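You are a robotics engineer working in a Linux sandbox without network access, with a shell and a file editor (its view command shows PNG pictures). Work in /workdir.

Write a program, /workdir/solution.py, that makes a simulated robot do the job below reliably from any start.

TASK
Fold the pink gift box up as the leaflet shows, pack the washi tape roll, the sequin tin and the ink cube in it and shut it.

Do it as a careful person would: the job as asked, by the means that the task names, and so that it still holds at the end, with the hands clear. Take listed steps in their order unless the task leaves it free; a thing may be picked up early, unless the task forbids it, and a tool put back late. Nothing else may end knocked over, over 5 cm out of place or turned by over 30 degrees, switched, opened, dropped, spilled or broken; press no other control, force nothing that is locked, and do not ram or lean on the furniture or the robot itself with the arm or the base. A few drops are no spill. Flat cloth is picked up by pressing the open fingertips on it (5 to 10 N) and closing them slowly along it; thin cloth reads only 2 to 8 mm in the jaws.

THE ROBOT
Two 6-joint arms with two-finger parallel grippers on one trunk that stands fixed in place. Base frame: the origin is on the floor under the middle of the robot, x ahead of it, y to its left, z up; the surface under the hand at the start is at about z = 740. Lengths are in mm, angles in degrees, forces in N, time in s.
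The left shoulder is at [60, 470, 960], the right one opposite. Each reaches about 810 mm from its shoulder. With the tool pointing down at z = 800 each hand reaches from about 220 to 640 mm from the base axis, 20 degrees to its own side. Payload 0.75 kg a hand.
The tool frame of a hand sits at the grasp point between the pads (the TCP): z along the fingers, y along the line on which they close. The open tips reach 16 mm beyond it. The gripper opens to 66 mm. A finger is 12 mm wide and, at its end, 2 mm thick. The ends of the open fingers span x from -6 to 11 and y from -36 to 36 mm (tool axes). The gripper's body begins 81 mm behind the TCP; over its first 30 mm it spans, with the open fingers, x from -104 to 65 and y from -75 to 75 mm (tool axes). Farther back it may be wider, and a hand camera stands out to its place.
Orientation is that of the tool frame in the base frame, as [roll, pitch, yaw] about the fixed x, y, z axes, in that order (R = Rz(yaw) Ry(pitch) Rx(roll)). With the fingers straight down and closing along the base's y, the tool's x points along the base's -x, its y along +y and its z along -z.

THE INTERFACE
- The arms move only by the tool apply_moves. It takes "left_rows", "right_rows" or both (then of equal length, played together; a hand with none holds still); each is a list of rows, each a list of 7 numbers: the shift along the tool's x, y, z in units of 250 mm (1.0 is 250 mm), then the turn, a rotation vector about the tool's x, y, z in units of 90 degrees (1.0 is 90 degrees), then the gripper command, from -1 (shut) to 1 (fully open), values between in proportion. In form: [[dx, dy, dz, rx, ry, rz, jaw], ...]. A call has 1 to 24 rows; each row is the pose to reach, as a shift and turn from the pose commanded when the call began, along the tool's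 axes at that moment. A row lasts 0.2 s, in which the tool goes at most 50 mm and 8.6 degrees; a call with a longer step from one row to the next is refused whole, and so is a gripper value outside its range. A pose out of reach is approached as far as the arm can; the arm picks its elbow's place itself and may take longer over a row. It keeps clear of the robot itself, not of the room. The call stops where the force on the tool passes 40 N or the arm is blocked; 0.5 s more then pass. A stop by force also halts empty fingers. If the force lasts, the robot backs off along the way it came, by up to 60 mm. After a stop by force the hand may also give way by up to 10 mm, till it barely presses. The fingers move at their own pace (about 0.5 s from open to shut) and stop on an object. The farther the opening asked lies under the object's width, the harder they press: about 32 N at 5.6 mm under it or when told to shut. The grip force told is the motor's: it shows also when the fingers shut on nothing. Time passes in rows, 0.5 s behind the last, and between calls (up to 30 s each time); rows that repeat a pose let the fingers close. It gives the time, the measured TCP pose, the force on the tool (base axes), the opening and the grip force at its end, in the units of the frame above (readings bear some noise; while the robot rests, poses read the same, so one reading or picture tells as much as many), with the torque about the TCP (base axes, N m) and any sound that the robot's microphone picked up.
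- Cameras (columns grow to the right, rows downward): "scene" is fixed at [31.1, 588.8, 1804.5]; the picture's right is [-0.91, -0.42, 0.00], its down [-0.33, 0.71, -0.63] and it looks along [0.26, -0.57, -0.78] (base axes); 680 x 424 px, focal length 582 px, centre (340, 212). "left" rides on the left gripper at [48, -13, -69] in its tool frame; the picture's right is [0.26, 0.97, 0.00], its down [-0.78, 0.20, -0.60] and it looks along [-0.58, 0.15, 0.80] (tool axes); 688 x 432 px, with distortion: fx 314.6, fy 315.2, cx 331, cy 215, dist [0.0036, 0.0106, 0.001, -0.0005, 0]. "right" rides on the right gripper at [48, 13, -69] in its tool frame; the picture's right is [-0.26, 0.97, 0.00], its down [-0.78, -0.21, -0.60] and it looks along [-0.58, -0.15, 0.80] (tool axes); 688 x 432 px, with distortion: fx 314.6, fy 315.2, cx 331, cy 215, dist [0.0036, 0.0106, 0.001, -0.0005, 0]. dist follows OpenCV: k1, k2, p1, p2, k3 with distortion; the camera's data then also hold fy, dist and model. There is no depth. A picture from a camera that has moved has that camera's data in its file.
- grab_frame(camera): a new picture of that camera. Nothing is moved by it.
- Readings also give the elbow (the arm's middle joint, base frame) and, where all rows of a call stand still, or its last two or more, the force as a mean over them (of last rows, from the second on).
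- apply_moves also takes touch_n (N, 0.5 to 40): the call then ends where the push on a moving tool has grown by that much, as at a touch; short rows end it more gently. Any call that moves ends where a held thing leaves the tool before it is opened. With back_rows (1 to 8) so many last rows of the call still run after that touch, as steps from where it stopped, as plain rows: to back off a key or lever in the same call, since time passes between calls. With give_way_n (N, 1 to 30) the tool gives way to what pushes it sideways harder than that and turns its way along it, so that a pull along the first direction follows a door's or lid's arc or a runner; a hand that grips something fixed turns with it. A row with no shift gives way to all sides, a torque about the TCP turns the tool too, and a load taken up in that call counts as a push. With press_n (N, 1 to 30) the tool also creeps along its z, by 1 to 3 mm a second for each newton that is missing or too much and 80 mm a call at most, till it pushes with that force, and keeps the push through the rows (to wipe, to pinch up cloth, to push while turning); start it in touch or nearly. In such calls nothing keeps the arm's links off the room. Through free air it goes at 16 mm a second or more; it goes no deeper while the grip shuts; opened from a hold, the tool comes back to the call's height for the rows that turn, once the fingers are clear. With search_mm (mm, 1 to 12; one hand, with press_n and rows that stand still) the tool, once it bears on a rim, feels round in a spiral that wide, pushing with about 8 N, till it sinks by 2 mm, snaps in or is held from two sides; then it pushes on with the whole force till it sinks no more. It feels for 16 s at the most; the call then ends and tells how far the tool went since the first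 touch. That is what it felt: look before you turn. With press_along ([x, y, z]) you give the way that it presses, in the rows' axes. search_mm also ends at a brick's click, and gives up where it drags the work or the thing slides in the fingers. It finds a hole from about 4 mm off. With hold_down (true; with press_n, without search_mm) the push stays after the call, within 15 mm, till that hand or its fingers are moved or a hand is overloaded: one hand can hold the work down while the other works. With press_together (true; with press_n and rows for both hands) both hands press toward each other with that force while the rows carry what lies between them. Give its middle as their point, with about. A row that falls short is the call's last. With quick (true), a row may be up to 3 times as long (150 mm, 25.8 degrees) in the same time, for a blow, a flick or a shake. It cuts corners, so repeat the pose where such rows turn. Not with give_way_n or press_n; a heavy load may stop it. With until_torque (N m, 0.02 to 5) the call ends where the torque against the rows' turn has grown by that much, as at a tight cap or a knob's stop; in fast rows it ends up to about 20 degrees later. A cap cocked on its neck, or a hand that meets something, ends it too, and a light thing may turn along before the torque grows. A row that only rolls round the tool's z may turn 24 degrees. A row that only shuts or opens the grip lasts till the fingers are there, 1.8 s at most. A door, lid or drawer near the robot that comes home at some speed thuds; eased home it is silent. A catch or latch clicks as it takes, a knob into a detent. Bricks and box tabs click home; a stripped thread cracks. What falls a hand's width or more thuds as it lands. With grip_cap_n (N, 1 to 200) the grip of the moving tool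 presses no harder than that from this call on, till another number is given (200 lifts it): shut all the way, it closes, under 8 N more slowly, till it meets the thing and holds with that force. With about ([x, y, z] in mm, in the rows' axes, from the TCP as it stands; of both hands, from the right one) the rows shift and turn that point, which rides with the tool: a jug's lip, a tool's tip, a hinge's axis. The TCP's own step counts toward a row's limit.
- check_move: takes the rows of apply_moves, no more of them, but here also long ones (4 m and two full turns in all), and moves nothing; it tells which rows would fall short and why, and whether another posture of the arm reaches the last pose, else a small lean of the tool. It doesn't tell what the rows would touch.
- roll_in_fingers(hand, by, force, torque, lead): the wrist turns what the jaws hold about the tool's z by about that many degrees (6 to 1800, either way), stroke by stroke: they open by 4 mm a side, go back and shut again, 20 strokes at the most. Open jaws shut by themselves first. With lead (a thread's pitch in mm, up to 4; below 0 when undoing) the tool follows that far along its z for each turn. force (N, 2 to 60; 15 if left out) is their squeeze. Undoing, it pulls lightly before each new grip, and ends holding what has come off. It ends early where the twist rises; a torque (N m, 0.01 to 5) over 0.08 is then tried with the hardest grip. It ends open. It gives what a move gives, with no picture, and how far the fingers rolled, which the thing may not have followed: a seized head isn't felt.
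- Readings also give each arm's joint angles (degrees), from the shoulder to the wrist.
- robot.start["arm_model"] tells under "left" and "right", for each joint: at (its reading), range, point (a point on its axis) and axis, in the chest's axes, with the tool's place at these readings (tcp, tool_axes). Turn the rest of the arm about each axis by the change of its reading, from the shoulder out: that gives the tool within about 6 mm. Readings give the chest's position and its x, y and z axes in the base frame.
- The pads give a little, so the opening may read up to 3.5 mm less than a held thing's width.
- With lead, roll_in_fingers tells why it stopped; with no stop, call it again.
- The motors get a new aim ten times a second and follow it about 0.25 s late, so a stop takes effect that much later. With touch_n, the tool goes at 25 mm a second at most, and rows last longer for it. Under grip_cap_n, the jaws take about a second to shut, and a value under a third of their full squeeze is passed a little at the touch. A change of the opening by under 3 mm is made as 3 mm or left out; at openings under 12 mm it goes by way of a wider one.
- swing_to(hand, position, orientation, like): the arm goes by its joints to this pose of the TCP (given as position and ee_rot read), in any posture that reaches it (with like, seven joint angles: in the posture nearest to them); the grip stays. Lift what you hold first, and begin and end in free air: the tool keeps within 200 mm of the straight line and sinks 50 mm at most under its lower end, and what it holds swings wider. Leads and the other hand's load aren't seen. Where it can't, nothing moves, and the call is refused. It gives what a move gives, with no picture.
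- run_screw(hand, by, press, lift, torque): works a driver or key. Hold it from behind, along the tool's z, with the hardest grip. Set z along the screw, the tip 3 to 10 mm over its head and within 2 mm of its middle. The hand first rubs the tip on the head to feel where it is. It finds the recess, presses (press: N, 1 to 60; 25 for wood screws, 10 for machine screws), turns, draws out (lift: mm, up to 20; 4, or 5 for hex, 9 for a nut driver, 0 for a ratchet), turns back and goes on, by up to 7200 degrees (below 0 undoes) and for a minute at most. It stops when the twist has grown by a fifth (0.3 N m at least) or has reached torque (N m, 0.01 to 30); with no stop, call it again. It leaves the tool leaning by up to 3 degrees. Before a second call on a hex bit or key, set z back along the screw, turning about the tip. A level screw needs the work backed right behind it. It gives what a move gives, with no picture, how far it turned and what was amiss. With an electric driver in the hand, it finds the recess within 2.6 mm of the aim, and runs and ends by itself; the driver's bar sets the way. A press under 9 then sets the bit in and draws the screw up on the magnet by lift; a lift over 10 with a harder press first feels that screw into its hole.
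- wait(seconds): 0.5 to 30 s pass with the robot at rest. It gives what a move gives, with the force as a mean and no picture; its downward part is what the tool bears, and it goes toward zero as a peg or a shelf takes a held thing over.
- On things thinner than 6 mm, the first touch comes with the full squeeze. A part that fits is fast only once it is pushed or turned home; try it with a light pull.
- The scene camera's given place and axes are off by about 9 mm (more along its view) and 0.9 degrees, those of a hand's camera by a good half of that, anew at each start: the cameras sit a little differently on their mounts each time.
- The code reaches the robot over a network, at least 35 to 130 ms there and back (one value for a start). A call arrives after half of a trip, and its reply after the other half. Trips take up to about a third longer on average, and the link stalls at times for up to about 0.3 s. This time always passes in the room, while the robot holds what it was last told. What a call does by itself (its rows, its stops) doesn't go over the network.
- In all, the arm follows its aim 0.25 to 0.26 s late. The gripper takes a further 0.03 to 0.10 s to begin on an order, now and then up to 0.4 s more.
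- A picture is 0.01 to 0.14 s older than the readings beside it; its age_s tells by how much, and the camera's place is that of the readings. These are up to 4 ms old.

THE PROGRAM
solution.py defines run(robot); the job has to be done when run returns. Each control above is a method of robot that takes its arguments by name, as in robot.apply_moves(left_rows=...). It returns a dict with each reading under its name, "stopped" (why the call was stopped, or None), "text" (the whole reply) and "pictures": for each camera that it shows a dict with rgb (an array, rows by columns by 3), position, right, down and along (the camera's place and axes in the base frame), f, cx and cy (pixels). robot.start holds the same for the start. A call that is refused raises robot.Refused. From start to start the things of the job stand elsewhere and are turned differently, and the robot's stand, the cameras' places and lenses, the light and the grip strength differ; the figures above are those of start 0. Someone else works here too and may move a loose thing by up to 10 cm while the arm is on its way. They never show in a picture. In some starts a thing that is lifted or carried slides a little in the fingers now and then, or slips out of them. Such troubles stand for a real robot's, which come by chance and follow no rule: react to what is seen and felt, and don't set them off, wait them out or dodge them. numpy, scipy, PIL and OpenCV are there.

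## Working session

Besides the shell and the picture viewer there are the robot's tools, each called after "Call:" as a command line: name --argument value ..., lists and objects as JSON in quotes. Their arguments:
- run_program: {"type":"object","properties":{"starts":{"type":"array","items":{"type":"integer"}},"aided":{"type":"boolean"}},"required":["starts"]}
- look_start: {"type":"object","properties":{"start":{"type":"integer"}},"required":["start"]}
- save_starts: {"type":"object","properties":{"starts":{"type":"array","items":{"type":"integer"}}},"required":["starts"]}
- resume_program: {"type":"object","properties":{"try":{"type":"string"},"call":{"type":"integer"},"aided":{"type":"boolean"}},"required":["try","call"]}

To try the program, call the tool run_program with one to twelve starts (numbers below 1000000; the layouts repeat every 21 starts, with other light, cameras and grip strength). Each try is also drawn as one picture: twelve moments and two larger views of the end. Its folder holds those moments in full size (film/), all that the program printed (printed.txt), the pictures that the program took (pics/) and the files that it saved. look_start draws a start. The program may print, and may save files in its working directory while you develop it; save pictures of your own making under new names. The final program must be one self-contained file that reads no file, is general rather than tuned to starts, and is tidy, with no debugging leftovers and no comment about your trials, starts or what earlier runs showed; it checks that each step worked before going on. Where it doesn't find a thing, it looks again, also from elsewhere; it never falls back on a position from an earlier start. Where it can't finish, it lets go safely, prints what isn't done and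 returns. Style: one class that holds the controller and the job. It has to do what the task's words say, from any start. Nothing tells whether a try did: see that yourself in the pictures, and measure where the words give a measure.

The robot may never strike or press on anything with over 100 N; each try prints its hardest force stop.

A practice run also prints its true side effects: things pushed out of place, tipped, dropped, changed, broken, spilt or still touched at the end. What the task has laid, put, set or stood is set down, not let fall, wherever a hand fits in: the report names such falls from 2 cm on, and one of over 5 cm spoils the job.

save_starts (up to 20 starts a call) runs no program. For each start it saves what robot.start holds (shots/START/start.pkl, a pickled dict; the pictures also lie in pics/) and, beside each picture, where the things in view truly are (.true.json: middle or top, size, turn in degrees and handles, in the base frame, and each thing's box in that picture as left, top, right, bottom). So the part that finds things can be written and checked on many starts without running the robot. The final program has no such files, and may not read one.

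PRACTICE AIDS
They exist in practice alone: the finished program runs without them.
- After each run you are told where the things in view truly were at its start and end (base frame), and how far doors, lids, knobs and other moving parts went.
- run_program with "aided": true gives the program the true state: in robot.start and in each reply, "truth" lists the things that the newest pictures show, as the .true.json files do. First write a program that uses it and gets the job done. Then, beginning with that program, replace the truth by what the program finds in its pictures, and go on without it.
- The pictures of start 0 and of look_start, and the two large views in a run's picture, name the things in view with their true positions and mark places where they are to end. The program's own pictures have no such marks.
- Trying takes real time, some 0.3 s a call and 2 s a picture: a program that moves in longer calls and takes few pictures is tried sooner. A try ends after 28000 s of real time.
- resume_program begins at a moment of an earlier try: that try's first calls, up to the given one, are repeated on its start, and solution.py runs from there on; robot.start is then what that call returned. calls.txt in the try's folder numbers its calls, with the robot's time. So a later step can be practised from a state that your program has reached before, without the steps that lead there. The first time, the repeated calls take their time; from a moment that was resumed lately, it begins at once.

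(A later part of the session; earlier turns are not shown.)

Call:
run_program --starts '[0,1,2,4,5,6,7,8]' --aided true

```text
start 0: the program ran to its end; ended at 1379 s after 713 calls; force stops 3, the hardest at 40 N; side effects: none; picture: runs/078_start0/film.png
truly, at the start (base frame, mm): pink gift box middle [348.0, 64.0, 741.0], turned 175.0 degrees; washi tape roll middle [341.0, -284.0, 750.0], turned -90.0 degrees; pink gift box inside top [348.0, 62.0, 743.0], turned 175.0 degrees; sequin tin middle [431.0, -362.0, 750.0], turned -90.0 degrees; ink cube middle [516.0, -337.0, 750.0], turned -66.0 degrees; pink gift box right back ear middle [236.0, -20.0, 741.0], turned to 0.0 degrees (shut 90.0, open 0.0); pink gift box back wall middle [340.0, -30.0, 741.0], turned to -0.0 degrees (shut 90.0, open 0.0); pink gift box right side middle [245.0, 73.0, 741.0], turned to -0.0 degrees (shut 90.0, open 0.0); pink gift box right lid wing middle [238.0, -113.0, 741.0], turned to 0.0 degrees (shut 90.0, open 0.0); pink gift box lid middle [332.0, -118.0, 741.0], turned to -0.0 degrees (shut 90.0, open 0.0); pink gift box left back ear middle [443.0, -38.0, 741.0], turned to 0.0 degrees (shut 90.0, open 0.0); pink gift box front wall middle [357.0, 158.0, 741.0], turned to -0.0 degrees (shut 90.0, open 0.0); pink gift box left side middle [452.0, 55.0, 741.0], turned to 0.0 degrees (shut 90.0, open 0.0); pink gift box right front ear middle [253.0, 170.0, 741.0], turned to -0.0 degrees (shut 90.0, open 0.0); pink gift box left lid wing middle [425.0, -130.0, 741.0], turned to 0.0 degrees (shut 90.0, open 0.0); stand post middle [574.0, -452.0, 835.0], turned -90.0 degrees
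truly, at the end (base frame, mm): pink gift box middle [399.0, 26.0, 741.0], turned 168.0 degrees; washi tape roll middle [370.0, 5.0, 753.0], turned -61.0 degrees; pink gift box inside top [399.0, 24.0, 743.0], turned 168.0 degrees; sequin tin middle [438.0, 28.0, 753.0], turned -23.0 degrees; ink cube middle [375.0, 61.0, 753.0], turned -12.0 degrees; pink gift box lid flap middle [358.0, -165.0, 881.0], turned to 62.0 degrees (shut 90.0, open 0.0); pink gift box right lid wing middle [295.0, -99.0, 830.0], turned to 96.1 degrees (shut 90.0, open 0.0); pink gift box lid middle [366.0, -125.0, 816.0], turned to 7.6 degrees (shut 90.0, open 0.0); pink gift box wall top middle [414.0, 93.0, 787.0], turned to 80.1 degrees (shut 90.0, open 0.0); pink gift box front wall middle [415.0, 96.0, 764.0], turned to 89.5 degrees (shut 90.0, open 0.0); pink gift box inner wall middle [413.0, 89.0, 765.0], turned to 98.9 degrees (shut 90.0, open 0.0); pink gift box left lid wing middle [441.0, -131.0, 830.0], turned to 99.1 degrees (shut 90.0, open 0.0); pink gift box left side middle [479.0, 8.0, 764.0], turned to 90.4 degrees (shut 90.0, open 0.0); pink gift box right side middle [320.0, 43.0, 764.0], turned to 91.6 degrees (shut 90.0, open 0.0); pink gift box right back ear middle [331.0, -29.0, 763.0], turned to 90.3 degrees (shut 90.0, open 0.0); pink gift box back wall middle [380.0, -62.0, 755.0], turned to 37.7 degrees (shut 90.0, open 0.0)
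truly, parts that move: pink gift box right back ear turns from 90 (shut) to 0 (open) degrees: 0 at the start, -75.6 to 161.3 on the way, 90.3 at the end; pink gift box back wall turns from 90 (shut) to 0 (open) degrees: -0 at the start, -0.9 to 90.6 on the way, 37.7 at the end; pink gift box right side turns from 90 (shut) to 0 (open) degrees: -0 at the start, -0 to 159.8 on the way, 91.6 at the end; pink gift box right lid wing turns from 90 (shut) to 0 (open) degrees: 0 at the start, 0 to 162.7 on the way, 96.1 at the end; pink gift box lid turns from 90 (shut) to 0 (open) degrees: -0 at the start, -0.2 to 20.9 on the way, 7.6 at the end; pink gift box left back ear turns from 90 (shut) to 0 (open) degrees: 0 at the start, -59.4 to 159.5 on the way, 93 at the end; pink gift box front wall turns from 90 (shut) to 0 (open) degrees: -0 at the start, -5.8 to 90.7 on the way, 89.5 at the end; pink gift box left side turns from 90 (shut) to 0 (open) degrees: 0 at the start, 0 to 154.7 on the way, 90.4 at the end
real 1860s cpu 73s ['#685 t1340 pack the sequin tin (from 662): [397  25 -12]  RIM75(80) IN84(99) nFE102(90)', '#713 t1379 pack the ink cube (from 685): [398  25 -12]  RIM75(80) IN84(99) nFE102(90)']

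start 1: the program ran to its end; ended at 155 s after 71 calls; force stops 0; side effects: none; picture: runs/078_start1/film.png
truly, at the start (base frame, mm): pink gift box middle [397.0, 3.0, 741.0], turned -162.0 degrees; washi tape roll middle [291.0, -288.0, 750.0], turned -82.0 degrees; pink gift box inside top [398.0, 1.0, 743.0], turned -162.0 degrees; sequin tin middle [419.0, -334.0, 750.0], turned -103.0 degrees; ink cube middle [579.0, -297.0, 750.0], turned -101.0 degrees; price board middle [409.0, -487.0, 777.0], turned -90.0 degrees; header sign middle [489.0, -487.0, 779.0], turned -90.0 degrees; stand post middle [574.0, -452.0, 835.0], turned -90.0 degrees; stand post middle [574.0, -522.0, 835.0], turned -90.0 degrees; ball nut middle [329.0, -455.0, 752.0], turned -90.0 degrees; parts holder middle [492.0, -487.0, 752.0], turned -90.0 degrees; ball nut middle [329.0, -519.0, 752.0], turned -90.0 degrees; pink gift box lid flap middle [480.0, -252.0, 741.0], turned to 0.0 degrees (shut 90.0, open 0.0); charm peg middle [393.0, -646.0, 758.0], turned -90.0 degrees; pink gift box right lid wing middle [366.0, -203.0, 741.0], turned to 0.0 degrees (shut 90.0, open 0.0); pink gift box right side middle [298.0, -29.0, 741.0], turned to 0.0 degrees (shut 90.0, open 0.0)
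truly, at the end (base frame, mm): pink gift box middle [388.0, 36.0, 741.0], turned -170.0 degrees; washi tape roll middle [291.0, -288.0, 750.0], turned -82.0 degrees; pink gift box inside top [388.0, 34.0, 743.0], turned -170.0 degrees; sequin tin middle [419.0, -334.0, 750.0], turned -103.0 degrees; ink cube middle [579.0, -297.0, 750.0], turned -101.0 degrees; pink gift box inner wall middle [363.0, 179.0, 742.0], turned to -0.0 degrees (shut 90.0, open 0.0); pink gift box wall top middle [367.0, 154.0, 742.0], turned to -0.0 degrees (shut 90.0, open 0.0); pink gift box lid flap middle [433.0, -228.0, 742.0], turned to 0.4 degrees (shut 90.0, open 0.0); pink gift box right lid wing middle [327.0, -164.0, 742.0], turned to 0.3 degrees (shut 90.0, open 0.0); ball nut middle [329.0, -455.0, 752.0], turned -90.0 degrees; pink gift box front wall middle [372.0, 128.0, 742.0], turned to 0.1 degrees (shut 90.0, open 0.0); price board middle [409.0, -487.0, 777.0], turned -90.0 degrees; pink gift box right front ear middle [269.0, 113.0, 742.0], turned to 0.0 degrees (shut 90.0, open 0.0); pink gift box lid middle [419.0, -145.0, 742.0], turned to -0.0 degrees (shut 90.0, open 0.0); pink gift box left front ear middle [474.0, 149.0, 742.0], turned to 0.0 degrees (shut 90.0, open 0.0); header sign middle [489.0, -487.0, 779.0], turned -90.0 degrees
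truly, parts that move: pink gift box lid flap turns from 90 (shut) to 0 (open) degrees: 0 at the start, 0 to 0.4 on the way, 0.4 at the end; pink gift box right lid wing turns from 90 (shut) to 0 (open) degrees: 0 at the start, 0 to 0.3 on the way, 0.3 at the end; pink gift box right side turns from 90 (shut) to 0 (open) degrees: 0 at the start, 0 to 0.3 on the way, 0.3 at the end; pink gift box right back ear turns from 90 (shut) to 0 (open) degrees: 0 at the start, 0 to 0.8 on the way, 0.8 at the end; pink gift box lid turns from 90 (shut) to 0 (open) degrees: 0 at the start, 0 to 0 on the way, -0 at the end; pink gift box right front ear turns from 90 (shut) to 0 (open) degrees: -0 at the start, -0 to -0 on the way, 0 at the end; pink gift box back wall turns from 90 (shut) to 0 (open) degrees: -0 at the start, -0 to -0 on the way, 0 at the end; pink gift box front wall turns from 90 (shut) to 0 (open) degrees: -0 at the start, -0 to 0.8 on the way, 0.1 at the end
real 200s cpu 14s ['#68 t147 lift the near side (from 54): [400  36  10] ERR[ 9.4 -1.9 -0.7] nS0(0) nBE-4(1)', 'Not done: lift the near side, and the steps after it (row 1 steps farther than a row can; nothing moved).']

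start 2: the program ran to its end; ended at 661 s after 313 calls; force stops 4, the hardest at 42 N; side effects: none; picture: runs/078_start2/film.png
truly, at the start (base frame, mm): pink gift box middle [444.0, 2.0, 741.0], turned 171.0 degrees; washi tape roll middle [302.0, -311.0, 750.0], turned -92.0 degrees; pink gift box inside top [444.0, 0.0, 743.0], turned 171.0 degrees; sequin tin middle [412.0, -341.0, 750.0], turned -111.0 degrees; ink cube middle [547.0, -327.0, 750.0], turned -106.0 degrees; pink gift box right side middle [341.0, 18.0, 741.0], turned to 0.0 degrees (shut 90.0, open 0.0); pink gift box right back ear middle [327.0, -75.0, 741.0], turned to 0.0 degrees (shut 90.0, open 0.0); pink gift box right front ear middle [356.0, 113.0, 741.0], turned to -0.0 degrees (shut 90.0, open 0.0); pink gift box back wall middle [429.0, -91.0, 741.0], turned to -0.0 degrees (shut 90.0, open 0.0); pink gift box front wall middle [458.0, 95.0, 741.0], turned to -0.0 degrees (shut 90.0, open 0.0); pink gift box wall top middle [462.0, 120.0, 741.0], turned to -0.0 degrees (shut 90.0, open 0.0); pink gift box inner wall middle [466.0, 146.0, 741.0], turned to 0.0 degrees (shut 90.0, open 0.0); pink gift box right lid wing middle [322.0, -168.0, 741.0], turned to 0.0 degrees (shut 90.0, open 0.0); pink gift box left side middle [547.0, -14.0, 741.0], turned to 0.0 degrees (shut 90.0, open 0.0); pink gift box lid flap middle [403.0, -263.0, 741.0], turned to 0.0 degrees (shut 90.0, open 0.0); pink gift box lid middle [416.0, -179.0, 741.0], turned to 0.0 degrees (shut 90.0, open 0.0)
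truly, at the end (base frame, mm): pink gift box middle [427.0, 46.0, 742.0], turned -178.0 degrees; washi tape roll middle [302.0, -311.0, 750.0], turned -92.0 degrees; pink gift box inside top [427.0, 44.0, 743.0], turned -178.0 degrees; sequin tin middle [412.0, -341.0, 750.0], turned -111.0 degrees; ink cube middle [547.0, -327.0, 750.0], turned -106.0 degrees; pink gift box right front ear middle [333.0, 139.0, 763.0], turned to -14.3 degrees (shut 90.0, open 0.0); pink gift box lid middle [432.0, -137.0, 741.0], turned to 0.0 degrees (shut 90.0, open 0.0); pink gift box back wall middle [429.0, -48.0, 742.0], turned to -0.0 degrees (shut 90.0, open 0.0); pink gift box left back ear middle [523.0, -42.0, 764.0], turned to -30.5 degrees (shut 90.0, open 0.0); pink gift box right back ear middle [339.0, -50.0, 763.0], turned to -14.4 degrees (shut 90.0, open 0.0); pink gift box wall top middle [423.0, 166.0, 742.0], turned to -0.0 degrees (shut 90.0, open 0.0); pink gift box right side middle [343.0, 43.0, 764.0], turned to 84.7 degrees (shut 90.0, open 0.0); pink gift box front wall middle [424.0, 140.0, 742.0], turned to 0.6 degrees (shut 90.0, open 0.0); pink gift box inner wall middle [423.0, 191.0, 742.0], turned to -0.0 degrees (shut 90.0, open 0.0); pink gift box left lid wing middle [526.0, -138.0, 742.0], turned to 0.4 degrees (shut 90.0, open 0.0); pink gift box right lid wing middle [338.0, -143.0, 742.0], turned to 0.6 degrees (shut 90.0, open 0.0)
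truly, parts that move: pink gift box right side turns from 90 (shut) to 0 (open) degrees: 0 at the start, 0 to 146.5 on the way, 84.7 at the end; pink gift box right back ear turns from 90 (shut) to 0 (open) degrees: 0 at the start, -33.1 to 0.4 on the way, -14.4 at the end; pink gift box right front ear turns from 90 (shut) to 0 (open) degrees: -0 at the start, -33.1 to 3.2 on the way, -14.3 at the end; pink gift box back wall turns from 90 (shut) to 0 (open) degrees: -0 at the start, -0.3 to 0.4 on the way, -0 at the end; pink gift box front wall turns from 90 (shut) to 0 (open) degrees: -0 at the start, -0 to 1.1 on the way, 0.6 at the end; pink gift box wall top turns from 90 (shut) to 0 (open) degrees: -0 at the start, -0 to -0 on the way, -0 at the end; pink gift box inner wall turns from 90 (shut) to 0 (open) degrees: 0 at the start, 0 to 0 on the way, -0 at the end; pink gift box right lid wing turns from 90 (shut) to 0 (open) degrees: 0 at the start, 0 to 0.8 on the way, 0.6 at the end
real 949s cpu 42s ['#300 t628 square the near side (from 284): [454  56  -2]  nS85(85) nFE-17(-14) nBE-14(-14)', '#313 t661 move the box to fold the near front ear in (from 300): [433  49   2] ']

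start 4: the program ran to its end; ended at 1153 s after 615 calls; force stops 3, the hardest at 43 N; side effects: none; picture: runs/078_start4/film.png
truly, at the start (base frame, mm): pink gift box middle [366.0, 27.0, 741.0], turned -166.0 degrees; washi tape roll middle [313.0, -355.0, 750.0], turned -76.0 degrees; pink gift box inside top [366.0, 26.0, 743.0], turned -166.0 degrees; sequin tin middle [474.0, -352.0, 750.0], turned -81.0 degrees; ink cube middle [545.0, -274.0, 750.0], turned -59.0 degrees; pink gift box right side middle [265.0, 3.0, 741.0], turned to 0.0 degrees (shut 90.0, open 0.0); pink gift box right back ear middle [287.0, -88.0, 741.0], turned to 0.0 degrees (shut 90.0, open 0.0); pink gift box back wall middle [388.0, -64.0, 741.0], turned to -0.0 degrees (shut 90.0, open 0.0); pink gift box right front ear middle [242.0, 97.0, 741.0], turned to -0.0 degrees (shut 90.0, open 0.0); pink gift box front wall middle [344.0, 119.0, 741.0], turned to -0.0 degrees (shut 90.0, open 0.0); pink gift box wall top middle [338.0, 144.0, 741.0], turned to -0.0 degrees (shut 90.0, open 0.0); pink gift box right lid wing middle [318.0, -176.0, 741.0], turned to 0.0 degrees (shut 90.0, open 0.0); pink gift box inner wall middle [332.0, 169.0, 741.0], turned to 0.0 degrees (shut 90.0, open 0.0); pink gift box left side middle [467.0, 52.0, 741.0], turned to 0.0 degrees (shut 90.0, open 0.0); pink gift box lid middle [409.0, -151.0, 741.0], turned to -0.0 degrees (shut 90.0, open 0.0); pink gift box left back ear middle [489.0, -39.0, 741.0], turned to 0.0 degrees (shut 90.0, open 0.0)
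truly, at the end (base frame, mm): pink gift box middle [400.0, 46.0, 741.0], turned -179.0 degrees; washi tape roll middle [313.0, -355.0, 750.0], turned -76.0 degrees; pink gift box inside top [400.0, 44.0, 743.0], turned -179.0 degrees; sequin tin middle [474.0, -352.0, 750.0], turned -81.0 degrees; ink cube middle [545.0, -274.0, 750.0], turned -59.0 degrees; pink gift box wall top middle [397.0, 145.0, 780.0], turned to 45.9 degrees (shut 90.0, open 0.0); pink gift box inner wall middle [398.0, 122.0, 786.0], turned to 76.1 degrees (shut 90.0, open 0.0); pink gift box right back ear middle [345.0, -24.0, 764.0], turned to 89.4 degrees (shut 90.0, open 0.0); pink gift box front wall middle [397.0, 131.0, 759.0], turned to 51.6 degrees (shut 90.0, open 0.0); pink gift box right front ear middle [345.0, 113.0, 764.0], turned to 88.6 degrees (shut 90.0, open 0.0); pink gift box left front ear middle [450.0, 116.0, 764.0], turned to 89.5 degrees (shut 90.0, open 0.0); pink gift box right lid wing middle [311.0, -143.0, 742.0], turned to 0.3 degrees (shut 90.0, open 0.0); pink gift box back wall middle [402.0, -48.0, 742.0], turned to 0.2 degrees (shut 90.0, open 0.0); pink gift box right side middle [318.0, 44.0, 764.0], turned to 89.4 degrees (shut 90.0, open 0.0); pink gift box lid middle [404.0, -137.0, 742.0], turned to -0.2 degrees (shut 90.0, open 0.0); pink gift box left back ear middle [457.0, -20.0, 764.0], turned to 93.1 degrees (shut 90.0, open 0.0)
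truly, parts that move: pink gift box right side turns from 90 (shut) to 0 (open) degrees: 0 at the start, 0 to 149.3 on the way, 89.4 at the end; pink gift box right back ear turns from 90 (shut) to 0 (open) degrees: 0 at the start, -39 to 157.8 on the way, 89.4 at the end; pink gift box back wall turns from 90 (shut) to 0 (open) degrees: -0 at the start, -0.1 to 0.8 on the way, 0.2 at the end; pink gift box right front ear turns from 90 (shut) to 0 (open) degrees: -0 at the start, -39 to 158.9 on the way, 88.6 at the end; pink gift box front wall turns from 90 (shut) to 0 (open) degrees: -0 at the start, -1 to 90.7 on the way, 51.6 at the end; pink gift box wall top turns from 90 (shut) to 0 (open) degrees: -0 at the start, -0 to 84.8 on the way, 45.9 at the end; pink gift box right lid wing turns from 90 (shut) to 0 (open) degrees: 0 at the start, 0 to 0.4 on the way, 0.3 at the end; pink gift box inner wall turns from 90 (shut) to 0 (open) degrees: 0 at the start, 0 to 136.3 on the way, 76.1 at the end
real 1608s cpu 61s ['#595 t1115 roll the front wall over (from 554): [396  55   4]  FW52(52) RIM44(46) IN77(76)', '#615 t1152 push the near side upright (from 595): [401  51   2]  nS89(89)']

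start 5: the program ran to its end; ended at 1351 s after 681 calls; force stops 5, the hardest at 41 N; side effects: none; picture: runs/078_start5/film.png
truly, at the start (base frame, mm): pink gift box middle [474.0, 34.0, 741.0], turned 155.0 degrees; washi tape roll middle [469.0, -280.0, 750.0], turned -101.0 degrees; pink gift box inside top [473.0, 33.0, 743.0], turned 155.0 degrees; sequin tin middle [380.0, -301.0, 750.0], turned -111.0 degrees; ink cube middle [592.0, -332.0, 750.0], turned -100.0 degrees; pink gift box right back ear middle [340.0, -6.0, 741.0], turned to 0.0 degrees (shut 90.0, open 0.0); pink gift box right lid wing middle [309.0, -94.0, 741.0], turned to 0.0 degrees (shut 90.0, open 0.0); pink gift box right side middle [379.0, 79.0, 741.0], turned to 0.0 degrees (shut 90.0, open 0.0); pink gift box back wall middle [433.0, -51.0, 741.0], turned to -0.0 degrees (shut 90.0, open 0.0); pink gift box lid middle [395.0, -132.0, 741.0], turned to 0.0 degrees (shut 90.0, open 0.0); pink gift box lid flap middle [359.0, -208.0, 741.0], turned to 0.0 degrees (shut 90.0, open 0.0); ball nut middle [379.0, -505.0, 752.0], turned -90.0 degrees; pink gift box right front ear middle [421.0, 166.0, 741.0], turned to -0.0 degrees (shut 90.0, open 0.0); pink gift box left lid wing middle [479.0, -174.0, 741.0], turned to 0.0 degrees (shut 90.0, open 0.0); pink gift box left back ear middle [527.0, -95.0, 741.0], turned to 0.0 degrees (shut 90.0, open 0.0); pink gift box front wall middle [514.0, 119.0, 741.0], turned to -0.0 degrees (shut 90.0, open 0.0)
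truly, at the end (base frame, mm): pink gift box middle [388.0, 35.0, 741.0], turned 168.0 degrees; pink gift box inside top [388.0, 33.0, 743.0], turned 168.0 degrees; ink cube middle [592.0, -332.0, 750.0], turned -100.0 degrees; pink gift box lid flap middle [349.0, -157.0, 881.0], turned to 62.0 degrees (shut 90.0, open 0.0); pink gift box lid middle [358.0, -116.0, 817.0], turned to 6.6 degrees (shut 90.0, open 0.0); pink gift box left lid wing middle [433.0, -121.0, 830.0], turned to 98.7 degrees (shut 90.0, open 0.0); pink gift box right lid wing middle [286.0, -91.0, 831.0], turned to 97.1 degrees (shut 90.0, open 0.0); pink gift box wall top middle [402.0, 102.0, 787.0], turned to 86.8 degrees (shut 90.0, open 0.0); pink gift box right front ear middle [350.0, 113.0, 764.0], turned to 89.6 degrees (shut 90.0, open 0.0); pink gift box front wall middle [403.0, 105.0, 764.0], turned to 89.4 degrees (shut 90.0, open 0.0); pink gift box inner wall middle [401.0, 98.0, 765.0], turned to 92.2 degrees (shut 90.0, open 0.0); pink gift box right side middle [309.0, 51.0, 764.0], turned to 90.2 degrees (shut 90.0, open 0.0); pink gift box left front ear middle [454.0, 91.0, 764.0], turned to 89.6 degrees (shut 90.0, open 0.0); pink gift box back wall middle [371.0, -53.0, 756.0], turned to 38.5 degrees (shut 90.0, open 0.0); pink gift box right back ear middle [320.0, -19.0, 764.0], turned to 92.9 degrees (shut 90.0, open 0.0); pink gift box left back ear middle [430.0, -42.0, 764.0], turned to 92.1 degrees (shut 90.0, open 0.0)
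truly, parts that move: pink gift box right back ear turns from 90 (shut) to 0 (open) degrees: 0 at the start, -66.8 to 162.6 on the way, 92.9 at the end; pink gift box right lid wing turns from 90 (shut) to 0 (open) degrees: 0 at the start, -0.1 to 164.6 on the way, 97.1 at the end; pink gift box right side turns from 90 (shut) to 0 (open) degrees: 0 at the start, 0 to 156.2 on the way, 90.2 at the end; pink gift box back wall turns from 90 (shut) to 0 (open) degrees: -0 at the start, -0.8 to 90.7 on the way, 38.5 at the end; pink gift box lid turns from 90 (shut) to 0 (open) degrees: 0 at the start, -0.2 to 21.4 on the way, 6.6 at the end; pink gift box lid flap turns from 90 (shut) to 0 (open) degrees: 0 at the start, -12.3 to 107.5 on the way, 62 at the end; pink gift box right front ear turns from 90 (shut) to 0 (open) degrees: -0 at the start, -65.6 to 159.8 on the way, 89.6 at the end; pink gift box left lid wing turns from 90 (shut) to 0 (open) degrees: 0 at the start, 0 to 167.2 on the way, 98.7 at the end
real 1890s cpu 72s ['#676 t1342 slide the box to pack it (from 669): [394  25 -12] ERR[-0.5 -4.5  0.2] FW82(90) RIM66(88) IN100(93)', '#681 t1351 let go of the box (from 676): [394  30 -12]  RIM65(87) IN99(92) BW39(38) LID6(7) nFE94(90)']

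start 6: the program ran to its end; ended at 144 s after 69 calls; force stops 2, the hardest at 40 N; side effects: none; picture: runs/078_start6/film.png
truly, at the start (base frame, mm): pink gift box middle [429.0, 17.0, 741.0], turned 173.0 degrees; washi tape roll middle [342.0, -314.0, 750.0], turned -99.0 degrees; pink gift box inside top [429.0, 15.0, 743.0], turned 173.0 degrees; sequin tin middle [467.0, -339.0, 750.0], turned -68.0 degrees; ink cube middle [536.0, -327.0, 750.0], turned -99.0 degrees; pink gift box right side middle [326.0, 30.0, 741.0], turned to 0.0 degrees (shut 90.0, open 0.0); pink gift box right front ear middle [338.0, 126.0, 741.0], turned to -0.0 degrees (shut 90.0, open 0.0); pink gift box right back ear middle [314.0, -62.0, 741.0], turned to 0.0 degrees (shut 90.0, open 0.0); pink gift box front wall middle [441.0, 111.0, 741.0], turned to -0.0 degrees (shut 90.0, open 0.0); pink gift box back wall middle [417.0, -76.0, 741.0], turned to -0.0 degrees (shut 90.0, open 0.0); pink gift box wall top middle [444.0, 136.0, 741.0], turned to -0.0 degrees (shut 90.0, open 0.0); price board middle [409.0, -487.0, 777.0], turned -90.0 degrees; pink gift box inner wall middle [448.0, 161.0, 741.0], turned to 0.0 degrees (shut 90.0, open 0.0); ball nut middle [329.0, -455.0, 752.0], turned -90.0 degrees; pink gift box left side middle [532.0, 4.0, 741.0], turned to 0.0 degrees (shut 90.0, open 0.0); header sign middle [489.0, -487.0, 779.0], turned -90.0 degrees
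truly, at the end (base frame, mm): pink gift box middle [407.0, 28.0, 741.0], turned 178.0 degrees; washi tape roll middle [342.0, -314.0, 750.0], turned -99.0 degrees; pink gift box inside top [407.0, 27.0, 743.0], turned 178.0 degrees; sequin tin middle [467.0, -339.0, 750.0], turned -68.0 degrees; ink cube middle [536.0, -327.0, 750.0], turned -99.0 degrees; pink gift box lid flap middle [396.0, -239.0, 742.0], turned to 0.4 degrees (shut 90.0, open 0.0); pink gift box inner wall middle [414.0, 174.0, 742.0], turned to -0.0 degrees (shut 90.0, open 0.0); pink gift box right lid wing middle [306.0, -153.0, 742.0], turned to 0.4 degrees (shut 90.0, open 0.0); ball nut middle [329.0, -455.0, 752.0], turned -90.0 degrees; pink gift box lid middle [400.0, -155.0, 742.0], turned to -0.1 degrees (shut 90.0, open 0.0); pink gift box wall top middle [413.0, 149.0, 742.0], turned to -0.0 degrees (shut 90.0, open 0.0); pink gift box right front ear middle [308.0, 130.0, 742.0], turned to 0.0 degrees (shut 90.0, open 0.0); price board middle [409.0, -487.0, 777.0], turned -90.0 degrees; pink gift box front wall middle [411.0, 123.0, 742.0], turned to 0.1 degrees (shut 90.0, open 0.0); pink gift box left lid wing middle [493.0, -161.0, 742.0], turned to 0.3 degrees (shut 90.0, open 0.0); header sign middle [489.0, -487.0, 779.0], turned -90.0 degrees
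truly, parts that move: pink gift box right side turns from 90 (shut) to 0 (open) degrees: 0 at the start, 0 to 0.4 on the way, 0.4 at the end; pink gift box right front ear turns from 90 (shut) to 0 (open) degrees: -0 at the start, -0 to -0 on the way, 0 at the end; pink gift box right back ear turns from 90 (shut) to 0 (open) degrees: 0 at the start, 0 to 0.8 on the way, 0.8 at the end; pink gift box front wall turns from 90 (shut) to 0 (open) degrees: -0 at the start, -0 to 0.7 on the way, 0.1 at the end; pink gift box back wall turns from 90 (shut) to 0 (open) degrees: -0 at the start, -0.1 to 0.1 on the way, 0.1 at the end; pink gift box wall top turns from 90 (shut) to 0 (open) degrees: -0 at the start, -0 to -0 on the way, -0 at the end; pink gift box inner wall turns from 90 (shut) to 0 (open) degrees: 0 at the start, 0 to 0 on the way, -0 at the end; pink gift box left side turns from 90 (shut) to 0 (open) degrees: 0 at the start, 0 to 0.2 on the way, 0.2 at the end
real 173s cpu 13s ['#66 t137 lift the near side (from 50): [416  22  -5] ERR[13.4 -4.2 -1.5] nS0(0)', 'Not done: lift the near side, and the steps after it (row 1 steps farther than a row can; nothing moved).']

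start 7: the program ran to its end; ended at 144 s after 69 calls; force stops 1, the hardest at 40 N; side effects: none; picture: runs/078_start7/film.png
truly, at the start (base frame, mm): pink gift box middle [470.0, 31.0, 741.0], turned 162.0 degrees; washi tape roll middle [372.0, -304.0, 750.0], turned -100.0 degrees; pink gift box inside top [470.0, 29.0, 743.0], turned 162.0 degrees; sequin tin middle [507.0, -318.0, 750.0], turned -42.0 degrees; ink cube middle [581.0, -301.0, 750.0], turned -112.0 degrees; ball nut middle [379.0, -505.0, 752.0], turned -90.0 degrees; price board middle [459.0, -537.0, 777.0], turned -90.0 degrees; pink gift box lid flap middle [387.0, -224.0, 741.0], turned to 0.0 degrees (shut 90.0, open 0.0); pink gift box right side middle [371.0, 63.0, 741.0], turned to 0.0 degrees (shut 90.0, open 0.0); pink gift box right back ear middle [342.0, -26.0, 741.0], turned to 0.0 degrees (shut 90.0, open 0.0); pink gift box right front ear middle [402.0, 155.0, 741.0], turned to -0.0 degrees (shut 90.0, open 0.0); header sign middle [539.0, -537.0, 779.0], turned -90.0 degrees; ball nut middle [379.0, -569.0, 752.0], turned -90.0 degrees; pink gift box back wall middle [441.0, -59.0, 741.0], turned to -0.0 degrees (shut 90.0, open 0.0); stand post middle [624.0, -502.0, 835.0], turned -90.0 degrees; pink gift box front wall middle [500.0, 120.0, 741.0], turned to -0.0 degrees (shut 90.0, open 0.0)
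truly, at the end (base frame, mm): pink gift box middle [427.0, 59.0, 742.0], turned 179.0 degrees; washi tape roll middle [372.0, -304.0, 750.0], turned -100.0 degrees; pink gift box inside top [427.0, 58.0, 743.0], turned 179.0 degrees; sequin tin middle [507.0, -318.0, 750.0], turned -42.0 degrees; ink cube middle [581.0, -301.0, 750.0], turned -112.0 degrees; pink gift box right front ear middle [325.0, 158.0, 742.0], turned to 0.2 degrees (shut 90.0, open 0.0); pink gift box inner wall middle [431.0, 205.0, 742.0], turned to -0.0 degrees (shut 90.0, open 0.0); pink gift box lid flap middle [421.0, -208.0, 742.0], turned to 0.2 degrees (shut 90.0, open 0.0); pink gift box wall top middle [430.0, 180.0, 742.0], turned to 0.0 degrees (shut 90.0, open 0.0); pink gift box front wall middle [429.0, 154.0, 742.0], turned to 0.1 degrees (shut 90.0, open 0.0); pink gift box right lid wing middle [329.0, -125.0, 742.0], turned to 0.3 degrees (shut 90.0, open 0.0); pink gift box lid middle [423.0, -124.0, 741.0], turned to 0.0 degrees (shut 90.0, open 0.0); ball nut middle [379.0, -505.0, 752.0], turned -90.0 degrees; pink gift box right side middle [323.0, 62.0, 742.0], turned to 0.3 degrees (shut 90.0, open 0.0); pink gift box left front ear middle [533.0, 154.0, 742.0], turned to 0.2 degrees (shut 90.0, open 0.0); pink gift box left lid wing middle [517.0, -129.0, 742.0], turned to 0.4 degrees (shut 90.0, open 0.0)
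truly, parts that move: pink gift box lid flap turns from 90 (shut) to 0 (open) degrees: 0 at the start, 0 to 0.2 on the way, 0.2 at the end; pink gift box right side turns from 90 (shut) to 0 (open) degrees: 0 at the start, 0 to 0.4 on the way, 0.3 at the end; pink gift box right back ear turns from 90 (shut) to 0 (open) degrees: 0 at the start, 0 to 0.1 on the way, 0.1 at the end; pink gift box right front ear turns from 90 (shut) to 0 (open) degrees: -0 at the start, -0 to 0.2 on the way, 0.2 at the end; pink gift box back wall turns from 90 (shut) to 0 (open) degrees: -0 at the start, -0.1 to -0 on the way, -0 at the end; pink gift box front wall turns from 90 (shut) to 0 (open) degrees: -0 at the start, -0 to 1 on the way, 0.1 at the end; pink gift box lid turns from 90 (shut) to 0 (open) degrees: 0 at the start, 0 to 0.1 on the way, 0 at the end; pink gift box right lid wing turns from 90 (shut) to 0 (open) degrees: 0 at the start, 0 to 0.3 on the way, 0.3 at the end
real 182s cpu 12s ['#66 t136 lift the near side (from 52): [440  52  -3] ERR[11.9 -4.2 -1.8] nS0(0)', 'Not done: lift the near side, and the steps after it (row 1 steps farther than a row can; nothing moved).']

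start 8: the program ran to its end; ended at 251 s after 133 calls; force stops 0; side effects: none; picture: runs/078_start8/film.png
truly, at the start (base frame, mm): pink gift box middle [443.0, 19.0, 741.0], turned -167.0 degrees; washi tape roll middle [314.0, -280.0, 750.0], turned -108.0 degrees; pink gift box inside top [443.0, 18.0, 743.0], turned -167.0 degrees; sequin tin middle [443.0, -335.0, 750.0], turned -52.0 degrees; ink cube middle [506.0, -331.0, 750.0], turned -88.0 degrees; pink gift box right side middle [341.0, -4.0, 741.0], turned to 0.0 degrees (shut 90.0, open 0.0); pink gift box right front ear middle [319.0, 90.0, 741.0], turned to -0.0 degrees (shut 90.0, open 0.0); pink gift box front wall middle [421.0, 111.0, 741.0], turned to -0.0 degrees (shut 90.0, open 0.0); pink gift box right back ear middle [363.0, -96.0, 741.0], turned to 0.0 degrees (shut 90.0, open 0.0); pink gift box wall top middle [415.0, 136.0, 741.0], turned to -0.0 degrees (shut 90.0, open 0.0); pink gift box inner wall middle [410.0, 161.0, 741.0], turned to 0.0 degrees (shut 90.0, open 0.0); pink gift box back wall middle [464.0, -73.0, 741.0], turned to -0.0 degrees (shut 90.0, open 0.0); ball nut middle [329.0, -455.0, 752.0], turned -90.0 degrees; price board middle [409.0, -487.0, 777.0], turned -90.0 degrees; pink gift box left side middle [544.0, 43.0, 741.0], turned to 0.0 degrees (shut 90.0, open 0.0); pink gift box left front ear middle [522.0, 137.0, 741.0], turned to -0.0 degrees (shut 90.0, open 0.0)
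truly, at the end (base frame, mm): pink gift box middle [408.0, 42.0, 742.0], turned -170.0 degrees; pink gift box inside top [408.0, 41.0, 743.0], turned -170.0 degrees; sequin tin middle [443.0, -335.0, 750.0], turned -52.0 degrees; ink cube middle [506.0, -331.0, 750.0], turned -88.0 degrees; pink gift box inner wall middle [382.0, 186.0, 742.0], turned to -0.0 degrees (shut 90.0, open 0.0); pink gift box wall top middle [387.0, 161.0, 742.0], turned to -0.0 degrees (shut 90.0, open 0.0); pink gift box right lid wing middle [348.0, -157.0, 742.0], turned to 0.4 degrees (shut 90.0, open 0.0); pink gift box lid flap middle [454.0, -221.0, 742.0], turned to 0.7 degrees (shut 90.0, open 0.0); pink gift box right front ear middle [291.0, 120.0, 751.0], turned to 0.3 degrees (shut 90.0, open 0.0); ball nut middle [329.0, -455.0, 752.0], turned -90.0 degrees; pink gift box front wall middle [391.0, 135.0, 742.0], turned to 0.1 degrees (shut 90.0, open 0.0); price board middle [409.0, -487.0, 777.0], turned -90.0 degrees; pink gift box lid middle [440.0, -138.0, 742.0], turned to -0.0 degrees (shut 90.0, open 0.0); pink gift box left front ear middle [493.0, 156.0, 746.0], turned to 0.2 degrees (shut 90.0, open 0.0); header sign middle [489.0, -487.0, 779.0], turned -90.0 degrees; pink gift box right back ear middle [324.0, -68.0, 751.0], turned to 0.3 degrees (shut 90.0, open 0.0)
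truly, parts that move: pink gift box right side turns from 90 (shut) to 0 (open) degrees: 0 at the start, 0 to 49.7 on the way, 25.6 at the end; pink gift box right front ear turns from 90 (shut) to 0 (open) degrees: -0 at the start, -0 to 0.3 on the way, 0.3 at the end; pink gift box front wall turns from 90 (shut) to 0 (open) degrees: -0 at the start, -0 to 0.7 on the way, 0.1 at the end; pink gift box right back ear turns from 90 (shut) to 0 (open) degrees: 0 at the start, 0 to 0.4 on the way, 0.3 at the end; pink gift box wall top turns from 90 (shut) to 0 (open) degrees: -0 at the start, -0 to -0 on the way, -0 at the end; pink gift box inner wall turns from 90 (shut) to 0 (open) degrees: 0 at the start, 0 to 0 on the way, -0 at the end; pink gift box back wall turns from 90 (shut) to 0 (open) degrees: -0 at the start, -0 to 0.1 on the way, 0 at the end; pink gift box left side turns from 90 (shut) to 0 (open) degrees: 0 at the start, 0 to 34.3 on the way, 10.9 at the end
real 332s cpu 20s ['#130 t244 lift the far side (from 111): [406  36   9] ERR[ 3.  -8.  -1.7] fS4(11)', 'Not done: lift the far side, and the steps after it (row 1 steps farther than a row can; nothing moved).']
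```

```bash
cd /workdir; for s in 1 6 7 8; do echo == $s; cut -c1-200 runs/078_start$s/trace.txt; done
```

```text
== 1
#24 cal True [399.5   4.8  18.4] gauge [2.5 1.8 0.4] offs [-0.3 -0.2 -0.1  0.4  0.3  1.8] [ 0.6 -0.1 -0.1 -0.4 -1.4 -3.2] 13s
#41 t93 move the box to lift the near side (from 28): [398  34  10] 
#54 t126 move the box to lift the near side (from 41): [400  36   9] 
Trying to lift the near side: the edge slipped from the fingers.
  at #63 ['<lambda>:1598', 'pinch_up:1114']
#68 t147 lift the near side (from 54): [400  36  10] ERR[ 9.4 -1.9 -0.7] nS0(0) nBE-4(1)
Not done: lift the near side, and the steps after it (row 1 steps farther than a row can; nothing moved).
  at #68 ['take:59', 'take:1674', 'observe:1004']
== 6
#24 cal True [424.6  15.1  -8.3] gauge [-4.4 -1.9 -1.3] offs [ 0.6 -0.5  0.6  0.2 -0.9 -1.1] [-1.4 -0.3 -0.   3.2  2.8 -0.7] 8s
Trying to move the box to lift the near side: stopped in row 6 (right hand): the force on the tool passed its limit at 40 N (the readings are from after the stop); the commanded pose is now the measur
  at #33 ['<lambda>:1592', 'bring:1070', 'move:75']
#39 t85 move the box to lift the near side (from 28): [420  19  -7] 
Trying to move the box to lift the near side: stopped in row 6 (right hand): the force on the tool passed its limit at 40 N (the readings are from after the stop); the commanded pose is now the measur
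  at #44 ['<lambda>:1592', 'bring:1070', 'move:75']
#50 t113 move the box to lift the near side (from 39): [416  21  -5] 
Trying to lift the near side: the edge slipped from the fingers.
  at #61 ['<lambda>:1598', 'pinch_up:1114']
#66 t137 lift the near side (from 50): [416  22  -5] ERR[13.4 -4.2 -1.5] nS0(0)
Not done: lift the near side, and the steps after it (row 1 steps farther than a row can; nothing moved).
  at #66 ['take:59', 'take:1674', 'observe:1004']
== 7
#24 cal True [471.1  28.3 -18.5] gauge [ 1.1 -2.7 -0.5] offs [-0.3  0.  -0.3  1.9 -0.1 -2.4] [-0.2 -0.3  0.1  0.   0.4 -1.9] 7s
Trying to move the box to lift the near side: stopped in row 12 (right hand): the force on the tool passed its limit at 40 N (the readings are from after the stop); the commanded pose is now the measu
  at #33 ['<lambda>:1592', 'bring:1070', 'move:75']
#39 t82 move the box to lift the near side (from 28): [447  47  -7] 
#52 t115 move the box to lift the near side (from 39): [440  52  -3] 
Trying to lift the near side: the edge slipped from the fingers.
  at #61 ['<lambda>:1598', 'pinch_up:1114']
#66 t136 lift the near side (from 52): [440  52  -3] ERR[11.9 -4.2 -1.8] nS0(0)
Not done: lift the near side, and the steps after it (row 1 steps farther than a row can; nothing moved).
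  at #66 ['take:59', 'take:1674', 'observe:1004']
== 8
#24 cal True [438.2  20.5  13.2] gauge [-4.8  1.5  0.2] offs [ 0.2  0.1 -0.  -1.   1.2  0.6] [ 1.2  0.1 -0.2 -2.4  0.7  1.6] 12s
#41 t90 move the box to lift the near side (from 28): [413  37   8] 
Trying to lift the near side: the edge slipped from the fingers.
  at #52 ['<lambda>:1598', 'pinch_up:1114']
#58 t116 lift the near side (from 41): [400  40   8]  nS1(1)
#76 t145 lift the near side (from 58): [402  39   7]  nS8(7)
#96 t180 lift the near side (from 76): [410  40   6]  nS26(26)
#111 t208 lift the far side (from 96): [406  36   8]  fS5(5)
Trying to lift the far side: the edge slipped from the fingers.
  at #125 ['<lambda>:1598', 'pinch_up:1114']
#130 t244 lift the far side (from 111): [406  36   9] ERR[ 3.  -8.  -1.7] fS4(11)
Not done: lift the far side, and the steps after it (row 1 steps farther than a row can; nothing moved).
  at #130 ['take:59', 'take:1674', 'observe:1004']
```

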